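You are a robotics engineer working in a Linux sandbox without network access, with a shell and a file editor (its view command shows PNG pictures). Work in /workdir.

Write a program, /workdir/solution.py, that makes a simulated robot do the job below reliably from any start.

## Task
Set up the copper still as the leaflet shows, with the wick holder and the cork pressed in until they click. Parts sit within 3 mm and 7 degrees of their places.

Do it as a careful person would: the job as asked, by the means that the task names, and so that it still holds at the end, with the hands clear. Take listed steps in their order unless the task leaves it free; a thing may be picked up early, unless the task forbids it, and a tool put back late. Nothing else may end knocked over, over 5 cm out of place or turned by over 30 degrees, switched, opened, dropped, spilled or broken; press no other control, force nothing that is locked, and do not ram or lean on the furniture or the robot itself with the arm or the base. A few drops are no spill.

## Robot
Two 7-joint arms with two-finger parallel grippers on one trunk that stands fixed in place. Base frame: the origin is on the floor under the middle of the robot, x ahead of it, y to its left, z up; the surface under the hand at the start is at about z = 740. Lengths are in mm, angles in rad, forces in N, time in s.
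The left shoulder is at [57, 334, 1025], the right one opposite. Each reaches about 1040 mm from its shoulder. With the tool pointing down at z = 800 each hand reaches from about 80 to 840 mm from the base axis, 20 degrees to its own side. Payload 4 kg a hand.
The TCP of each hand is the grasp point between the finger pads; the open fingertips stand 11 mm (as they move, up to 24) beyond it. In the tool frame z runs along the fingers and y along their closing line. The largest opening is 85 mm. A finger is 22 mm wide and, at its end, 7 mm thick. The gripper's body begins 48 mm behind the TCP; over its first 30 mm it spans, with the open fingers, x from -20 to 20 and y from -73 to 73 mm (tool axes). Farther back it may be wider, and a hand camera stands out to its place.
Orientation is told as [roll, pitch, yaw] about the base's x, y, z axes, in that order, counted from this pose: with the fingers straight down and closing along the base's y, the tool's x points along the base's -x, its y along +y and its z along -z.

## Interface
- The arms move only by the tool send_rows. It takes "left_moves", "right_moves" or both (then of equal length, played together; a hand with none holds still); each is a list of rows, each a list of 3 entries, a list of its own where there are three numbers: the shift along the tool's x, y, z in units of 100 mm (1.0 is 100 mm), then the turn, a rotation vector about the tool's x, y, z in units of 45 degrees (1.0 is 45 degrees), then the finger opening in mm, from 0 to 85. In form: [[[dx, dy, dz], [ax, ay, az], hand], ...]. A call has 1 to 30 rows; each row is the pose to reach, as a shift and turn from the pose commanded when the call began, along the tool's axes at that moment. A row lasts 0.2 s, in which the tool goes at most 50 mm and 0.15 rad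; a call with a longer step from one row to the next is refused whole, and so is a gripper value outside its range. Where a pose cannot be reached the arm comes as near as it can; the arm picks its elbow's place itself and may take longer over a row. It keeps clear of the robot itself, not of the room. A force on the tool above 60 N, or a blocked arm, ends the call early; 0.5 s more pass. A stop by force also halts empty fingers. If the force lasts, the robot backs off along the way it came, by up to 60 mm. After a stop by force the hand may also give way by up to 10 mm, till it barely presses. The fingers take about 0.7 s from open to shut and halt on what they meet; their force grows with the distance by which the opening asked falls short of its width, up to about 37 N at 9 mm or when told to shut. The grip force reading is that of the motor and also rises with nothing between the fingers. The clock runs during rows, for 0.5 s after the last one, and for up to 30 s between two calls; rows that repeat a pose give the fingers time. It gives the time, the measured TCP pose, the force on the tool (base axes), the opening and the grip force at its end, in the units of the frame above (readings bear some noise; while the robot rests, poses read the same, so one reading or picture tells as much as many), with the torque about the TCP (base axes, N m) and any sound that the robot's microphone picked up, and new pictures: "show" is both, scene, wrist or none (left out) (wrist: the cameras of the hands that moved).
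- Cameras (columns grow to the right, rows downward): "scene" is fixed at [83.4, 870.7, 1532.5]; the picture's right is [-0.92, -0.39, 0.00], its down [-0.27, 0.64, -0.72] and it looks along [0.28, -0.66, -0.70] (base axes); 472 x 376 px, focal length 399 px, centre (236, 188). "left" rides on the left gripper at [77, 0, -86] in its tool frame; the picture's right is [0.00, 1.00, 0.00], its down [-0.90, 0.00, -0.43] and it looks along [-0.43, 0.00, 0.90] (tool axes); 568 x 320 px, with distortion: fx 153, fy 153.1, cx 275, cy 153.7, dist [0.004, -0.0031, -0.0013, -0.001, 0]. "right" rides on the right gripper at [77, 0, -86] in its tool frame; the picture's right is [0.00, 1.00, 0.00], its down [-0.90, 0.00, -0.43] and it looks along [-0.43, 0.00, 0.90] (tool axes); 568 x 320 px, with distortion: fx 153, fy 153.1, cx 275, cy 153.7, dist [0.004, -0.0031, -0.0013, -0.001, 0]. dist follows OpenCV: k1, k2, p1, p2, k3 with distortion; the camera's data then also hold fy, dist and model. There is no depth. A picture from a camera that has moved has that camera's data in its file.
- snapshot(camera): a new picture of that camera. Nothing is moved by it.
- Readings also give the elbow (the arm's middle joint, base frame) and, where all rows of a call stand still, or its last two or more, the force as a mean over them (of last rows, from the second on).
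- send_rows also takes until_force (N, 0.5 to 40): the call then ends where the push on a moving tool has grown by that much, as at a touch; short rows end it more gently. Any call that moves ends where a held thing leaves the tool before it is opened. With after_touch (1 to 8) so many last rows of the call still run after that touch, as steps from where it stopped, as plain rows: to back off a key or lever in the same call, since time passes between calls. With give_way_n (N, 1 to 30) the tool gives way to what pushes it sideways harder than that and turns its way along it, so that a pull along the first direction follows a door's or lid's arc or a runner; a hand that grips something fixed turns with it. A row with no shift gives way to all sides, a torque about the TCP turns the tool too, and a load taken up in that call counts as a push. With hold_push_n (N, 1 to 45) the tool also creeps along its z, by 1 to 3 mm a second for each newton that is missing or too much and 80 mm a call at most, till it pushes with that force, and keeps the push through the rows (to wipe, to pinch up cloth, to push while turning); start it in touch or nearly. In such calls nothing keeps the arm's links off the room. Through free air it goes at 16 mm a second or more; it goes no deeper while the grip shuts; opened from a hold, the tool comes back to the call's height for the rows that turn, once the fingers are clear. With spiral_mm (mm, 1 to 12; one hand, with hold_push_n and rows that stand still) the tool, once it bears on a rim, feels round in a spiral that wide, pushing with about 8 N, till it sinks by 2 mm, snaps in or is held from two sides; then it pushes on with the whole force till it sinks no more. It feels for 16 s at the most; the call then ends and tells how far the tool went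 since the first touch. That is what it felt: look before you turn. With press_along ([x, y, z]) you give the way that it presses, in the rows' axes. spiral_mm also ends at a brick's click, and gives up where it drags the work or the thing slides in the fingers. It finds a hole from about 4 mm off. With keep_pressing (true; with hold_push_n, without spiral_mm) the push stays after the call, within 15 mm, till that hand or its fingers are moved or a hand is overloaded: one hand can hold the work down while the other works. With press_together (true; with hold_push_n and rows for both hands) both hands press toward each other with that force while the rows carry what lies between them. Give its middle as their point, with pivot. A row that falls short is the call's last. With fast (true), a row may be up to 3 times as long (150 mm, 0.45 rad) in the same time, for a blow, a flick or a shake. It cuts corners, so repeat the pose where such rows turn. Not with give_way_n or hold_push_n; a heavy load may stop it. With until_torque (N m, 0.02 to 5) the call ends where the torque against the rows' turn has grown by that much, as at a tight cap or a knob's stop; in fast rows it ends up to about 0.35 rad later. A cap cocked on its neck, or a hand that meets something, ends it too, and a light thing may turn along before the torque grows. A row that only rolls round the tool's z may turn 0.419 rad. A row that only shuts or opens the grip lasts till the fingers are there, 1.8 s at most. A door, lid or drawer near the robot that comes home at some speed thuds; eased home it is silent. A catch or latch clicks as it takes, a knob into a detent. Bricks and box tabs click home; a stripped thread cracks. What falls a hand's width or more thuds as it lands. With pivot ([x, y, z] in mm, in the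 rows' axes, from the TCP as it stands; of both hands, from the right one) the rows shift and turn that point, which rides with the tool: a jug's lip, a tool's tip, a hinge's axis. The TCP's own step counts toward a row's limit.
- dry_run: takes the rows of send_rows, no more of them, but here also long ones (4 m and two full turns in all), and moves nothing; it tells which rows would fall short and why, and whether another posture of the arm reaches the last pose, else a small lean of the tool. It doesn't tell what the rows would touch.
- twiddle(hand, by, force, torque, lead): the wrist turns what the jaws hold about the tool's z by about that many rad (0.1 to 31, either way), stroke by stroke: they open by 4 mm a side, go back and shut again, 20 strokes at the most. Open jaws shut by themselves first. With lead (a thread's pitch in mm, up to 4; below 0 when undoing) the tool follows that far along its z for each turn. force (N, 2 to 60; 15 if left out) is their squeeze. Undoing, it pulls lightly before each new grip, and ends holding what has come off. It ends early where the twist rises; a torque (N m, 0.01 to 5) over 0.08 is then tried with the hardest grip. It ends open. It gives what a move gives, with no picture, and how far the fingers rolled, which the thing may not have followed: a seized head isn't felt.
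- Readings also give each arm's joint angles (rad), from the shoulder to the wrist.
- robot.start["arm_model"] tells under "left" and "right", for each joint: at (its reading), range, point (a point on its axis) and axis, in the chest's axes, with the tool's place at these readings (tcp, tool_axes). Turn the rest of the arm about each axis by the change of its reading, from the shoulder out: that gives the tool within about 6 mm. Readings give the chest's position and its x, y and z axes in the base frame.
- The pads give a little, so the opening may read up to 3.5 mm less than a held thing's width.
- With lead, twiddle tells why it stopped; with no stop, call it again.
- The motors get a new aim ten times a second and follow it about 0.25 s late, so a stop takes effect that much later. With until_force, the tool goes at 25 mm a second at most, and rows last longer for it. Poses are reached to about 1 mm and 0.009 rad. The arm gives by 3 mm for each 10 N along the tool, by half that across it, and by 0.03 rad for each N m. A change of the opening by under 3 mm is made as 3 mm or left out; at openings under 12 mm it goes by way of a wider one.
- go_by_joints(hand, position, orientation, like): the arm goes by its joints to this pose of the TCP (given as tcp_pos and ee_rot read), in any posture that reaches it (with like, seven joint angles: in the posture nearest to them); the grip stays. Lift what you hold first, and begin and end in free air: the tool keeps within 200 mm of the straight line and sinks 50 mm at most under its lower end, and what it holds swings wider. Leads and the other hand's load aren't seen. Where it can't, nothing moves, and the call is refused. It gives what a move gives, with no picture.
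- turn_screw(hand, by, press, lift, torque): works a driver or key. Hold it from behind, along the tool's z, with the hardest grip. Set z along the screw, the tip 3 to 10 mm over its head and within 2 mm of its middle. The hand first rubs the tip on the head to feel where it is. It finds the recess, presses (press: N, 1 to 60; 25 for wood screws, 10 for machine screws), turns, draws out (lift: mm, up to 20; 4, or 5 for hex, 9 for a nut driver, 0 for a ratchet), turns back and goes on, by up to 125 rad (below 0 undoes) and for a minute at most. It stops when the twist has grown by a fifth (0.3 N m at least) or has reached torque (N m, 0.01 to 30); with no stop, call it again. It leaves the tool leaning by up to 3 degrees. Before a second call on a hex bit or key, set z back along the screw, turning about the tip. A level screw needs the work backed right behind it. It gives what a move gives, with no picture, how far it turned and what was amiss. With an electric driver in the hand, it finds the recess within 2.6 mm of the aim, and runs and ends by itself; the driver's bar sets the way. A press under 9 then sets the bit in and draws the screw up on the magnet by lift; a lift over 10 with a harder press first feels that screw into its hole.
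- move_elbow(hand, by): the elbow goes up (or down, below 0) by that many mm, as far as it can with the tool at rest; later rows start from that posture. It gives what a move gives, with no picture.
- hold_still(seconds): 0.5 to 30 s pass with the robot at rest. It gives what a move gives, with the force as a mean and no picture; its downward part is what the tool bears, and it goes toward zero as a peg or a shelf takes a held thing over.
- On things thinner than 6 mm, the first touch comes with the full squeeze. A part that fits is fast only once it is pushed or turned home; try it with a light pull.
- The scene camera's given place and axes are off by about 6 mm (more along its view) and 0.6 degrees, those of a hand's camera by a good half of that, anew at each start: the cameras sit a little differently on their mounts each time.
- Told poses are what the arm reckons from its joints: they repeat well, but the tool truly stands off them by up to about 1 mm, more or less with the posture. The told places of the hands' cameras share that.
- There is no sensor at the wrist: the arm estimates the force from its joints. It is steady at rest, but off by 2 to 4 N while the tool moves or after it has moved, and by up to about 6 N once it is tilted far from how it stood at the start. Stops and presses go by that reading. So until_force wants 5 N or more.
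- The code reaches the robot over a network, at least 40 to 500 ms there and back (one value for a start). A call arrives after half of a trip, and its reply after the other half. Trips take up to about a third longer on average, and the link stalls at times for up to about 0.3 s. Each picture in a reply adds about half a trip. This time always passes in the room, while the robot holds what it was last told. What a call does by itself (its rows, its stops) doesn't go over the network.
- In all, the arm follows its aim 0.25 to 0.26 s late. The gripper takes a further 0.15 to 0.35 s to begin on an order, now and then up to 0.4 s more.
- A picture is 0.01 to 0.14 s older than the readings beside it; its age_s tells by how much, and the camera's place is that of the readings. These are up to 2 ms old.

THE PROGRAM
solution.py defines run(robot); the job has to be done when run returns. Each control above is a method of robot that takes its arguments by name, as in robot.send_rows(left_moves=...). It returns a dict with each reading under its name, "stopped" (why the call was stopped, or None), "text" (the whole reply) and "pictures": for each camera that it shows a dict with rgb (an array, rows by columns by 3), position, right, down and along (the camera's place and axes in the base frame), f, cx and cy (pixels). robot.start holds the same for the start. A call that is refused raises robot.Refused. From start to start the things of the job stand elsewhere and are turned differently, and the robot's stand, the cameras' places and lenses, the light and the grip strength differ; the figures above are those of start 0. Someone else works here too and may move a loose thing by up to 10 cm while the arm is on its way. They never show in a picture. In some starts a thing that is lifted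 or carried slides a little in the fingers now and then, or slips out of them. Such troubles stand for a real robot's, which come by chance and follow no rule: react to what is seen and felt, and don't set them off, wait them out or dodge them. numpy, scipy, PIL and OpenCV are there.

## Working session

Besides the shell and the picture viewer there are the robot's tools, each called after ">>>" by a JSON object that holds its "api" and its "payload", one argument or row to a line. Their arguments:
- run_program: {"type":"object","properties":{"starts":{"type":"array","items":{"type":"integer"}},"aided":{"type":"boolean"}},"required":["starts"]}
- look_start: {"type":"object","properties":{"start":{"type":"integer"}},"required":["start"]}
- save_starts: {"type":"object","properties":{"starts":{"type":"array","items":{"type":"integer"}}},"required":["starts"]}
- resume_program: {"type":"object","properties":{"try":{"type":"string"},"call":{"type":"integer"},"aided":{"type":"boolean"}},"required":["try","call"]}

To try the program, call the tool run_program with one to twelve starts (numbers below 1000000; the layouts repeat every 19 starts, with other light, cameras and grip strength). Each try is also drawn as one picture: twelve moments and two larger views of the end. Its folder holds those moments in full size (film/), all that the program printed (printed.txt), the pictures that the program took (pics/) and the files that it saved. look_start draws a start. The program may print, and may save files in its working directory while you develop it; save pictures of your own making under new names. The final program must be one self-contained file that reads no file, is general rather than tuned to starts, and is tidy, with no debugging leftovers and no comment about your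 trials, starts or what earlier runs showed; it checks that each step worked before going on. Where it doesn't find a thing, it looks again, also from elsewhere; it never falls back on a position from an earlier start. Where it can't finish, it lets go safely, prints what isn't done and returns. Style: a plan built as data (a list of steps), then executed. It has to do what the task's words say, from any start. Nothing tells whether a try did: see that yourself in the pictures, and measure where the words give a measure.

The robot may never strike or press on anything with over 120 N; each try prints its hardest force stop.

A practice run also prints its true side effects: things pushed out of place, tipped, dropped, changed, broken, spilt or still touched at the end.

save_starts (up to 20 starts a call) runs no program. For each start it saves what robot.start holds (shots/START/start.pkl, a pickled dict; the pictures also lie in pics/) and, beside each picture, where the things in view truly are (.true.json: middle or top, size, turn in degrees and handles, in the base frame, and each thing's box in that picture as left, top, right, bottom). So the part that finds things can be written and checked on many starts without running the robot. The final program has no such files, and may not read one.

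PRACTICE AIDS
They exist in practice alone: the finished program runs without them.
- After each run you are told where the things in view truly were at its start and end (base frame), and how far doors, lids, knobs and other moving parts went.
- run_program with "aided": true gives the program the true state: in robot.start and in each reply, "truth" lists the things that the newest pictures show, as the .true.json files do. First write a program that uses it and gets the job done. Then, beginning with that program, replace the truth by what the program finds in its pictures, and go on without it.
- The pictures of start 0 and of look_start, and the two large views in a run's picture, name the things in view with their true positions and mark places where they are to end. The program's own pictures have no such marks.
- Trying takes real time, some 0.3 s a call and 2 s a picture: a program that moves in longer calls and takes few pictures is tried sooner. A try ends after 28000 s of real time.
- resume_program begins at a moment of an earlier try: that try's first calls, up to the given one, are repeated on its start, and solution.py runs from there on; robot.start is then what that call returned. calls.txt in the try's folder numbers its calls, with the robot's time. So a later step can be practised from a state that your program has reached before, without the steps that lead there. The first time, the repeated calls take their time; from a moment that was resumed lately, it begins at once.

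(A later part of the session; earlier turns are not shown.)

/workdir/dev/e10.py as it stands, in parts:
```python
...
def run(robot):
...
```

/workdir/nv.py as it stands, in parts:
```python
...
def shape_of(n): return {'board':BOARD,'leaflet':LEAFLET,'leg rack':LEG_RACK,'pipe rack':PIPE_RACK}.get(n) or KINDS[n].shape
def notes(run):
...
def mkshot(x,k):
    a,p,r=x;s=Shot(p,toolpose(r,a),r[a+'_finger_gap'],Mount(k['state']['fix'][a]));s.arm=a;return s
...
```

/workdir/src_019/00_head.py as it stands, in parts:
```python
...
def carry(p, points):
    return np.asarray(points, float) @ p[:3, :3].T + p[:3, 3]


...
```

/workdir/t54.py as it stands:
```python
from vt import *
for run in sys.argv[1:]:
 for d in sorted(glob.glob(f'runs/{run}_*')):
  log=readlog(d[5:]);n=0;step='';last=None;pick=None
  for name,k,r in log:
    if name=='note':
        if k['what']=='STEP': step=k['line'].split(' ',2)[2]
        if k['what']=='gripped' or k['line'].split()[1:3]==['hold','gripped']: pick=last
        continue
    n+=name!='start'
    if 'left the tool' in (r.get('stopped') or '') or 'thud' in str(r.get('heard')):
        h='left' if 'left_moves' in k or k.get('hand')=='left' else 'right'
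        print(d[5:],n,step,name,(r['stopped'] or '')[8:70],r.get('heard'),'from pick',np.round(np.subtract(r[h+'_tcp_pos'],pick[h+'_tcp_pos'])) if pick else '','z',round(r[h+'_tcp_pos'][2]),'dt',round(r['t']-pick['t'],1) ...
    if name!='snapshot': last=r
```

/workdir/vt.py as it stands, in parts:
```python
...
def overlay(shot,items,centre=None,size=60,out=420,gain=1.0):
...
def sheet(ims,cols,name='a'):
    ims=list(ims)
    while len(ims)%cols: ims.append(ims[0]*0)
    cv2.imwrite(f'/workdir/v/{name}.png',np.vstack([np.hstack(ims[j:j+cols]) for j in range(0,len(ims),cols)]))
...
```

```bash
cd /workdir && awk '$1>=625 && $1<=866' runs/019_start308/notes.txt | cut -c1-210 | head -70; echo; awk '$1>=830 && $1<=868' runs/019_start311/notes.txt | cut -c1-210
```

```text
628 sight board 0.81 [0.6 1.4 0.7] -0.1
628 sight dome 0.71 [-0.8  0.4  0.0] 0.0
628 parent dome [1.6 0.4]
630 sight board 0.85 [-1.2  0.2  0.6] -0.2
630 sight coil 0.7 [0.3 0.5 0.0] 0.0
630 parent coil [2.4 0.6]
634 sight pipe 0.62 [ 0.2 -0.1  0.0] 0.0
634 plan  right [0.8 0.1 0.1] tilts [14.0 14.0] w 10 25 25
636 hover 0.6 [0.6 0.1 0.2]
638 grip [-0.5  0.0  0.4] [0.2 0.2 0.3] gap 0.4 [-1.0 -0.8 -0.4]
638 gripped
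640 hold  gap 0.4
642 TROUBLE injected drop pipe from 258
644 TROUBLE the pipe slipped out of the fingers
652 seek pipe 0.52 [474.2 -71.9 750.1] 90.0
658 leaning 0.52 0.49
658 examine pipe 0.52 [471.3 -69.8 750.1] moved [-2.9  2.0  0.0] tilt [90.0 90.0  4.0]
701 seek thermometer 0.22 [ 251.6 -423.5  754.7] 90.0
709 leaning 0.29 0.29
709 examine thermometer 0.29 [ 241.2 -440.9  756.0] moved [-10.4 -17.4   1.3] tilt [ 90.0 180.0  90.0]
753 seek thermometer 0.27 [279.9 637.6 749.7] 60.0
763 leaning 0.03 -0.01
763 examine thermometer 0.03 [298.6 645.5 756.0] moved [18.8  7.9  6.3] tilt [60.0  0.0 60.0]
763 TROUBLE not found thermometer
773 leaning 0.55 0.52
773 examine pipe 0.55 [473.4 -71.4 750.1] moved [ 2.1 -1.6  0.0] tilt [90.0 90.0  4.0]
779 hover 0.47 [-0.1  1.2  0.0]
781 grip [ 0.8 -0.7  0.1] [ 0.8 -0.7 -0.1] gap 0.4 [ 1.1 -0.8  0.0]
781 gripped
783 slip 0.21 [-0.0 14.0  0.0] 0.0
783 hold slid gap 0.4
794 held out 0.37 [-3.2  4.8  0.7] [ 8.7 -1.2 -2.9]
796 sight board 0.84 [ 0.8 -0.2 -0.4] 0.1
796 sight dome 0.72 [0.4 0.2 0.0] 0.0
796 parent dome [2.0 0.6]
798 sight board 0.88 [-0.7  0.4  0.1] -0.1
798 sight coil 0.79 [-0.1  0.2  0.0] 0.0
798 parent coil [2.3 0.8]
802 sight pipe 0.49 [-2.6  4.4  0.0] 7.8
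802 plan  right [1.0 0.2 0.6] tilts [9.0 0.0] w 10 25 25
804 hover 0.5 [-0.5  0.3  0.1]
806 grip [ 0.6 -0.3  0.1] [ 0.5 -1.5 -0.3] gap 0.4 [0.7 2.0 1.2]
806 gripped
812 hold  gap 0.4
815 hold  gap 0.4
815 aside 0.5
817 insert err [0.5 0.2] left 8.0 [ 2.4 -2.6  1.0] [-7.0 24.0 -1.0] True
818 push [ 0.4 -0.0  5.9] [ 0.5 -2.9  6.0] 3 []
819 wiggle [ 1.1 -0.6 -1.6] [ 0.9 -3.3  5.9] 6 []
825 sight board 0.85 [ 0.0 -0.6  0.4] 0.1
825 inspect 0.38 moved [ 0.8  0.4 -1.8] off [ 3.4  1.6 -1.8] tilt 1.4
825 inspect 0.38 moved [ 1.0  0.5 -1.7] off [ 3.5  1.5 -1.7] tilt 0.9
829 inspect 0.34 moved [-0.0  0.4 -1.4] off [ 2.1  1.7 -1.4] tilt 1.1
829 inspect 0.35 moved [ 0.1  0.3 -2.5] off [ 2.8  1.8 -2.5] tilt 2.0
833 inspect 0.34 moved [ 0.2  0.4 -0.2] off [ 1.6  1.4 -0.2] tilt 1.4
833 inspect 0.34 moved [ 0.7  0.5 -2.0] off [ 2.6  1.6 -2.0] tilt 1.0
833 TROUBLE the pipe does not sit in its place
845 seek pipe 0.43 [389.8 153.7 750.1] 90.0
851 leaning 0.04 -0.0
851 examine pipe 0.04 [389.8 153.7 750.1] moved [0.0 0.0 0.0] tilt [90.0 90.0  0.0]
851 seek pipe 0.42 [488.7  14.9 767.8] 90.0
858 leaning 0.57 0.53
858 examine pipe 0.57 [491.7  15.3 767.8] moved [3.0 0.4 0.0] tilt [90.0 90.0  3.0]
865 leaning 0.51 0.53
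865 examine pipe 0.53 [490.5  15.3 764.7] moved [-1.2 -0.0 -3.1] tilt [90.0 96.0  6.0]
865 TROUBLE there is no way to take the pipe

831 grip [-0.2 -0.2  0.1] [-0.2 -0.2 -0.1] gap 0.4 [-1.1 -1.3  1.2]
831 gripped
833 hold  gap 0.4
834 TROUBLE injected drop pipe from 102
836 TROUBLE the pipe slipped out of the fingers
844 seek pipe 0.38 [ 573.1 -244.8  790.0] 0.0
850 leaning 0.42 0.45
850 examine pipe 0.45 [ 578.4 -244.9  792.2] moved [ 5.3 -0.0  2.2] tilt [ 0.0 18.0 18.0]
857 leaning 0.51 0.47
857 examine pipe 0.51 [ 578.5 -245.1  792.2] moved [ 0.1 -0.2  0.0] tilt [18.0 18.0  0.0]
860 hover 0.49 [ 0.1 -0.6  0.0]
862 grip [0.8 0.5 0.6] [ 0.1 -0.5  0.1] gap 0.4 [-0.9 -1.2  1.7]
862 gripped
864 hold  gap 0.4
867 TROUBLE go_by_joints was refused: it found no way there; nothing moved
868 TROUBLE go_by_joints was refused: it found no way there; nothing moved
```

```bash
cd /workdir && export OMP_NUM_THREADS=1 OPENBLAS_NUM_THREADS=1; python3 t54.py 015 016 017 018 019 | cut -c1-190; python3 nv.py 019_start308 'slid|held|hover|inspect|hold' 0 779 830
```

```text
015_start1035 333 boiler send_rows in row 6 (left hand): the held thing left the tool; the comman thud from pick [-11. -45. 108.] z 922 dt 3.5
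015_start1035 520 column send_rows in row 4 (right hand): the held thing left the tool; the comma thud from pick [  0. -13. 117.] z 906 dt 3.5
015_start1035 521 column send_rows  thud from pick [  0. -14. 127.] z 916 dt 4.3
015_start19 156 wick holder send_rows in row 4 (right hand): the held thing left the tool; the comma None from pick [ 154. -145.   47.] z 817 dt 28.1
016_start100 138 wick holder send_rows in row 11 (left hand): the held thing left the tool; the comma None from pick [ 21. 140.  71.] z 840 dt 4.6
016_start105 180 wick holder send_rows in row 3 (left hand): the held thing left the tool; the comman None from pick [-1.  0. 30.] z 805 dt 1.4
016_start108 486 tripod send_rows in row 5 (left hand): the held thing left the tool; the comman None from pick [  0.   0. 159.] z 994 dt 3.4
016_start110 658 dome send_rows in row 4 (right hand): the held thing left the tool; the comma None from pick [ 0. -0. 46.] z 859 dt 1.5
016_start95 251 second leg send_rows in row 3 (right hand): the held thing left the tool; the comma None from pick [ 0.  0. 62.] z 866 dt 2.5
017_start201 498 lid send_rows in row 3 (left hand): the held thing left the tool; the comman None from pick [ 0.  0. 41.] z 816 dt 1.4
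017_start205 292 trivet send_rows in row 6 (left hand): the held thing left the tool; the comman thud from pick [-17. -54. 108.] z 876 dt 3.4
017_start205 321 trivet send_rows in row 4 (left hand): the held thing left the tool; the comman None from pick [ -1.  -0. 108.] z 875 dt 3.1
017_start205 451 sieve send_rows in row 10 (left hand): the held thing left the tool; the comma thud from pick [  46. -134.  168.] z 938 dt 4.5
017_start205 543 coil send_rows in row 3 (right hand): the held thing left the tool; the comma None from pick [-0. -0. 35.] z 812 dt 1.4
017_start205 666 lid send_rows in row 10 (right hand): the held thing left the tool; the comm thud from pick [ 72. 200. 110.] z 886 dt 5.6
017_start207 290 trivet send_rows in row 4 (left hand): the held thing left the tool; the comman None from pick [  0.   0. 107.] z 875 dt 3.2
017_start207 318 trivet send_rows in row 3 (left hand): the held thing left the tool; the comman None from pick [-0. -0. 31.] z 799 dt 1.7
017_start207 319 trivet send_rows in row 1 (left hand): the held thing left the tool; the comman None from pick [ 1.  0. 44.] z 812 dt 2.4
017_start207 426 can send_rows in row 6 (right hand): the held thing left the tool; the comma None from pick [ 24.  39. 144.] z 970 dt 4.0
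017_start207 761 coil send_rows in row 3 (right hand): the held thing left the tool; the comma None from pick [ 0.  1. 32.] z 813 dt 1.2
018_start300 732 pipe send_rows  thud from pick [-120.  103.  215.] z 1036 dt 5.8
018_start300 790 pipe send_rows in row 1 (right hand): the held thing left the tool; the comma None from pick [-150. -191.    3.] z 772 dt 61.3
018_start301 117 flask send_rows  thud from pick [ -1.   0. 121.] z 900 dt 3.9
018_start301 347 tripod send_rows  thud from pick [  7.  57. 116.] z 952 dt 5.5
018_start301 700 dome send_rows  thud from pick [  1.   0. 128.] z 938 dt 3.9
018_start301 781 cork send_rows  thud from pick [ 60. 152. 162.] z 940 dt 5.3
018_start303 548 boiler send_rows  thud from pick [  0.   0. 108.] z 921 dt 4.5
018_start303 664 coil send_rows  thud from pick [-195.  132.  203.] z 982 dt 6.6
018_start303 749 lid send_rows  thud from pick [  0.  -0. 242.] z 1017 dt 5.3
018_start303 921 cork send_rows  thud from pick [  0.  -0. 256.] z 1033 dt 5.1
018_start304 262 wick holder send_rows in row 4 (right hand): the held thing left the tool; the comma None from pick [ 78. -70.  49.] z 825 dt 3.1
018_start304 453 trivet send_rows in row 4 (left hand): the held thing left the tool; the comman None from pick [  0.   0. 133.] z 901 dt 3.0
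018_start304 481 trivet send_rows in row 3 (left hand): the held thing left the tool; the comman None from pick [ 1.  0. 30.] z 798 dt 1.4
018_start304 579 can send_rows  thud from pick [  6.  67. 179.] z 1005 dt 5.2
018_start304 666 sieve send_rows  thud from pick [ 124. -205.  171.] z 941 dt 6.1
018_start304 808 basket send_rows  thud from pick [  39. -176.  250.] z 1044 dt 7.0
018_start304 862 dome send_rows in row 3 (left hand): the held thing left the tool; the comman None from pick [ 0. -0. 30.] z 842 dt 1.3
018_start304 892 dome send_rows in row 3 (left hand): the held thing left the tool; the comman None from pick [-0. -0. 31.] z 843 dt 1.3
018_start304 957 pipe send_rows  thud from pick [ -0.   0. 282.] z 1105 dt 5.4
018_start306 233 funnel send_rows  thud from pick [ 41. 317. 127.] z 909 dt 7.8
019_start308 452 coil send_rows in row 5 (right hand): the held thing left the tool; the comma None from pick [ 1. -0. 61.] z 836 dt 2.0
019_start308 642 pipe send_rows  thud from pick [ -7.  41. 237.] z 1059 dt 5.9
019_start308 643 pipe send_rows  thud from pick [ -7.  41. 237.] z 1059 dt 7.2
019_start308 644 pipe send_rows  thud from pick [ -7.  41. 237.] z 1059 dt 8.6
019_start308 820 pipe send_rows  thud from pick [176. 196. -12.] z 1009 dt 36.0
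019_start309 210 lamp send_rows in row 3 (right hand): the held thing left the tool; the comma None from pick [-0. -0. 30.] z 815 dt 1.3
019_start310 175 wick holder send_rows in row 1 (left hand): the held thing left the tool; the comman None from pick [114. 132.  35.] z 804 dt 13.9
019_start310 520 coil send_rows in row 6 (right hand): the held thing left the tool; the comma None from pick [49. 64. 47.] z 818 dt 4.0
019_start310 521 coil send_rows  thud from pick [ 50.  64. 102.] z 873 dt 5.4
019_start311 427 sieve send_rows in row 15 (right hand): the held thing left the tool; the comm thud from pick [ 195. -266.  184.] z 957 dt 5.4
019_start311 531 coil send_rows  thud from pick [ 36.  92. 142.] z 912 dt 4.7
019_start312 376 tripod send_rows in row 8 (right hand): the held thing left the tool; the comma None from pick [ -1. 138. 114.] z 949 dt 5.3
019_start312 607 basket send_rows in row 15 (left hand): the held thing left the tool; the comma thud from pick [  49. -216.  215.] z 1009 dt 5.8
019_start312 688 pipe send_rows  thud from pick [ -0.  -0. 242.] z 1064 dt 5.5
019_start313 475 column send_rows  thud from pick [  0.  -0. 184.] z 972 dt 4.5
019_start313 632 pipe send_rows  thud from pick [-14.  62. 237.] z 1060 dt 5.6
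019_start314 622 pipe send_rows  thud from pick [  0.   0. 216.] z 1039 dt 6.2
019_start315 605 pipe send_rows  thud from pick [-20. 178. 276.] z 1099 dt 6.2
019_start315 642 pipe send_rows in row 10 (left hand): the held thing left the tool; the comma thud, thud from pick [-95. 135. 123.] z 909 dt 10.1
18
```

View /workdir/v/a.png

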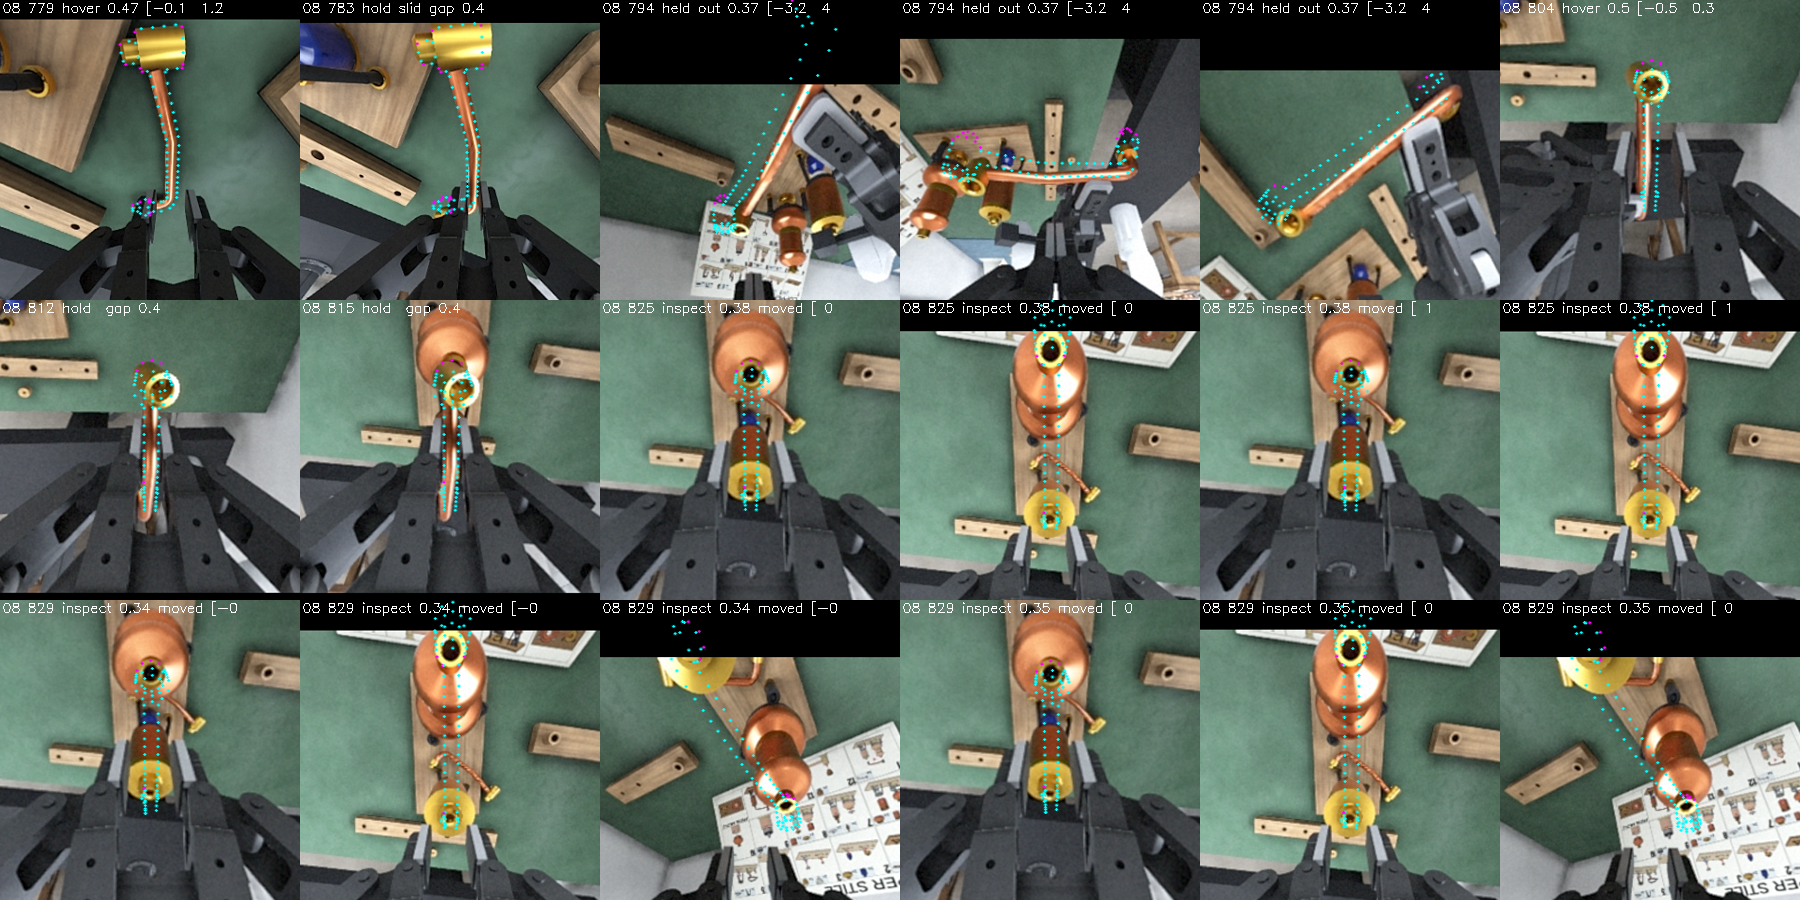

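```bash
cd /workdir && export OMP_NUM_THREADS=1 OPENBLAS_NUM_THREADS=1; cat > t87.py <<'EOF'
# python3 t87.py run:regex:from:to ... : sheet from several runs (overlay)
from nv import *
ims=[]
for spec in sys.argv[1:]:
    run,rx,lo,hi,*raw=spec.split(':');N,log=notes(run)
    for n,k,pics in N:
        if int(lo)<=n<=int(hi) and re.search(rx,k['line']) and 'show' in k:
            for x in pics[-k.get('shots',1):]:
                s=mkshot(x,k);items=[(shape_of(m),p) for m,p in k['show']];sh,p=items[0]
                sz=np.clip(3.2*sh.reach*153/np.linalg.norm(s.eye-carry(p,sh.middle)),60,330)
                im=overlay(s,[] if raw else items,carry(p,sh.middle),sz,300)
                cv2.putText(im,run[-3:]+' '+k['line'][:26],(2,12),0,.45,(255,255,255));ims.append(im)
print(len(ims));sheet(ims[:24],min(6,len(ims)))
EOF
python3 t87.py 019_start312:examine:700:706 019_start313:examine:643:650 019_start314:examine:633:640 019_start315:examine:617:625 019_start311:examine:851:858 019_start309:'examine|hover|hold|inspect':389:430; for k in 312 313 314 315; do grep -E "examine pipe" runs/019_start$k/notes.txt | head -3| cut -c1-150; done;  awk '$1>=389 && $1<=430' runs/019_start309/notes.txt | cut -c1-180
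```

```text
40
705 examine pipe 0.32 [ 722.8 -144.3  780.6] moved [0.8 1.8 0.0] tilt [90.0 90.0  2.0]
712 examine pipe 0.38 [ 723.8 -144.9  780.6] moved [-26.5  22.1   0.0] tilt [ 90.0  90.0 173.0]
761 examine pipe 0.36 [ 723.0 -145.1  780.6] moved [-27.4  22.5   0.0] tilt [ 90.0  90.0 176.0]
648 examine pipe 0.37 [ 604.4 -151.9  750.1] moved [ 2.8 -0.8  0.0] tilt [90.0 90.0  3.0]
655 examine pipe 0.35 [ 607.7 -151.3  750.1] moved [ 34.9 -11.0 -17.7] tilt [ 90.0  90.0 173.0]
664 examine pipe 0.18 [737.6  -1.3 769.0] moved [5.0 0.1 0.0] tilt [0.0 0.0 0.0]
639 examine pipe 0.53 [ 769.0 -367.1  790.1] moved [-17.2  -9.1  21.1] tilt [  0.0 101.0 101.0]
646 examine pipe 0.52 [ 768.9 -368.0  790.1] moved [-0.1 -0.9  0.0] tilt [101.0 101.0   0.0]
653 examine pipe 0.53 [ 769.0 -367.6  790.1] moved [0.1 0.4 0.0] tilt [101.0 101.0   0.0]
625 examine pipe 0.47 [589.7  77.5 767.8] moved [0.6 0.0 0.0] tilt [90.0 90.0  0.0]
633 examine pipe 0.46 [588.1  78.7 767.8] moved [-1.6  1.2  0.0] tilt [90.0 90.0  1.0]
389 seek funnel 0.52 [ 526.9 -166.7  756.5] 0.0
395 leaning 0.44 0.5
395 examine funnel 0.5 [ 518.1 -174.4  750.1] moved [-8.8 -7.7 -6.4] tilt [ 0.0 32.0 32.0]
402 leaning 0.56 0.52
402 examine funnel 0.56 [ 517.7 -174.4  750.1] moved [-0.4  0.0  0.0] tilt [32.0 32.0  4.0]
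404 sight board 0.85 [0.6 0.0 0.2] -0.0
404 sight flask 0.72 [ 0.0 -0.2  0.0] 0.0
404 parent flask [ 0.6 -0.6]
408 sight funnel 0.52 [ 1.4 -0.9  0.0] 8.3
408 plan  right [1.5 0.5 0.0] tilts [18.0 14.0] w 34 49 49
410 hover 0.57 [ 1.4  0.6 -0.5]
412 grip [0.1 0.4 0.4] [0.1 0.6 0.1] gap 0.0 [-1.4  0.1  1.6]
412 gripped
414 hold  gap 0.0
416 hold  gap 0.0
416 aside -0.1
418 insert err [ 0.8 -0.0] left 2.5 [1.5 0.6 2.5] [-14.0  35.0   9.0] True
424 sight board 0.86 [-0.1 -0.5  0.2] 0.0
424 inspect 0.43 moved [-1.6  0.2 -7.1] off [-0.9 -0.6 -7.1] tilt 0.7
424 inspect 0.54 moved [ -3.0   0.0 -13.1] off [ -1.9  -0.6 -13.1] tilt 1.4
426 inspect 0.28 moved [-0.1  0.1 -2.6] off [ 0.8 -0.7 -2.6] tilt 1.1
426 inspect 0.32 moved [-0.6 -0.4 -8.4] off [ 0.0 -1.3 -8.4] tilt 1.2
429 inspect 0.24 moved [-0.4  0.5 -0.7] off [ 0.2 -0.2 -0.7] tilt 0.6
429 inspect 0.27 moved [-1.2  2.9 -0.9] off [-1.4  2.7 -0.9] tilt 3.3
429 TROUBLE the funnel does not sit in its place
```

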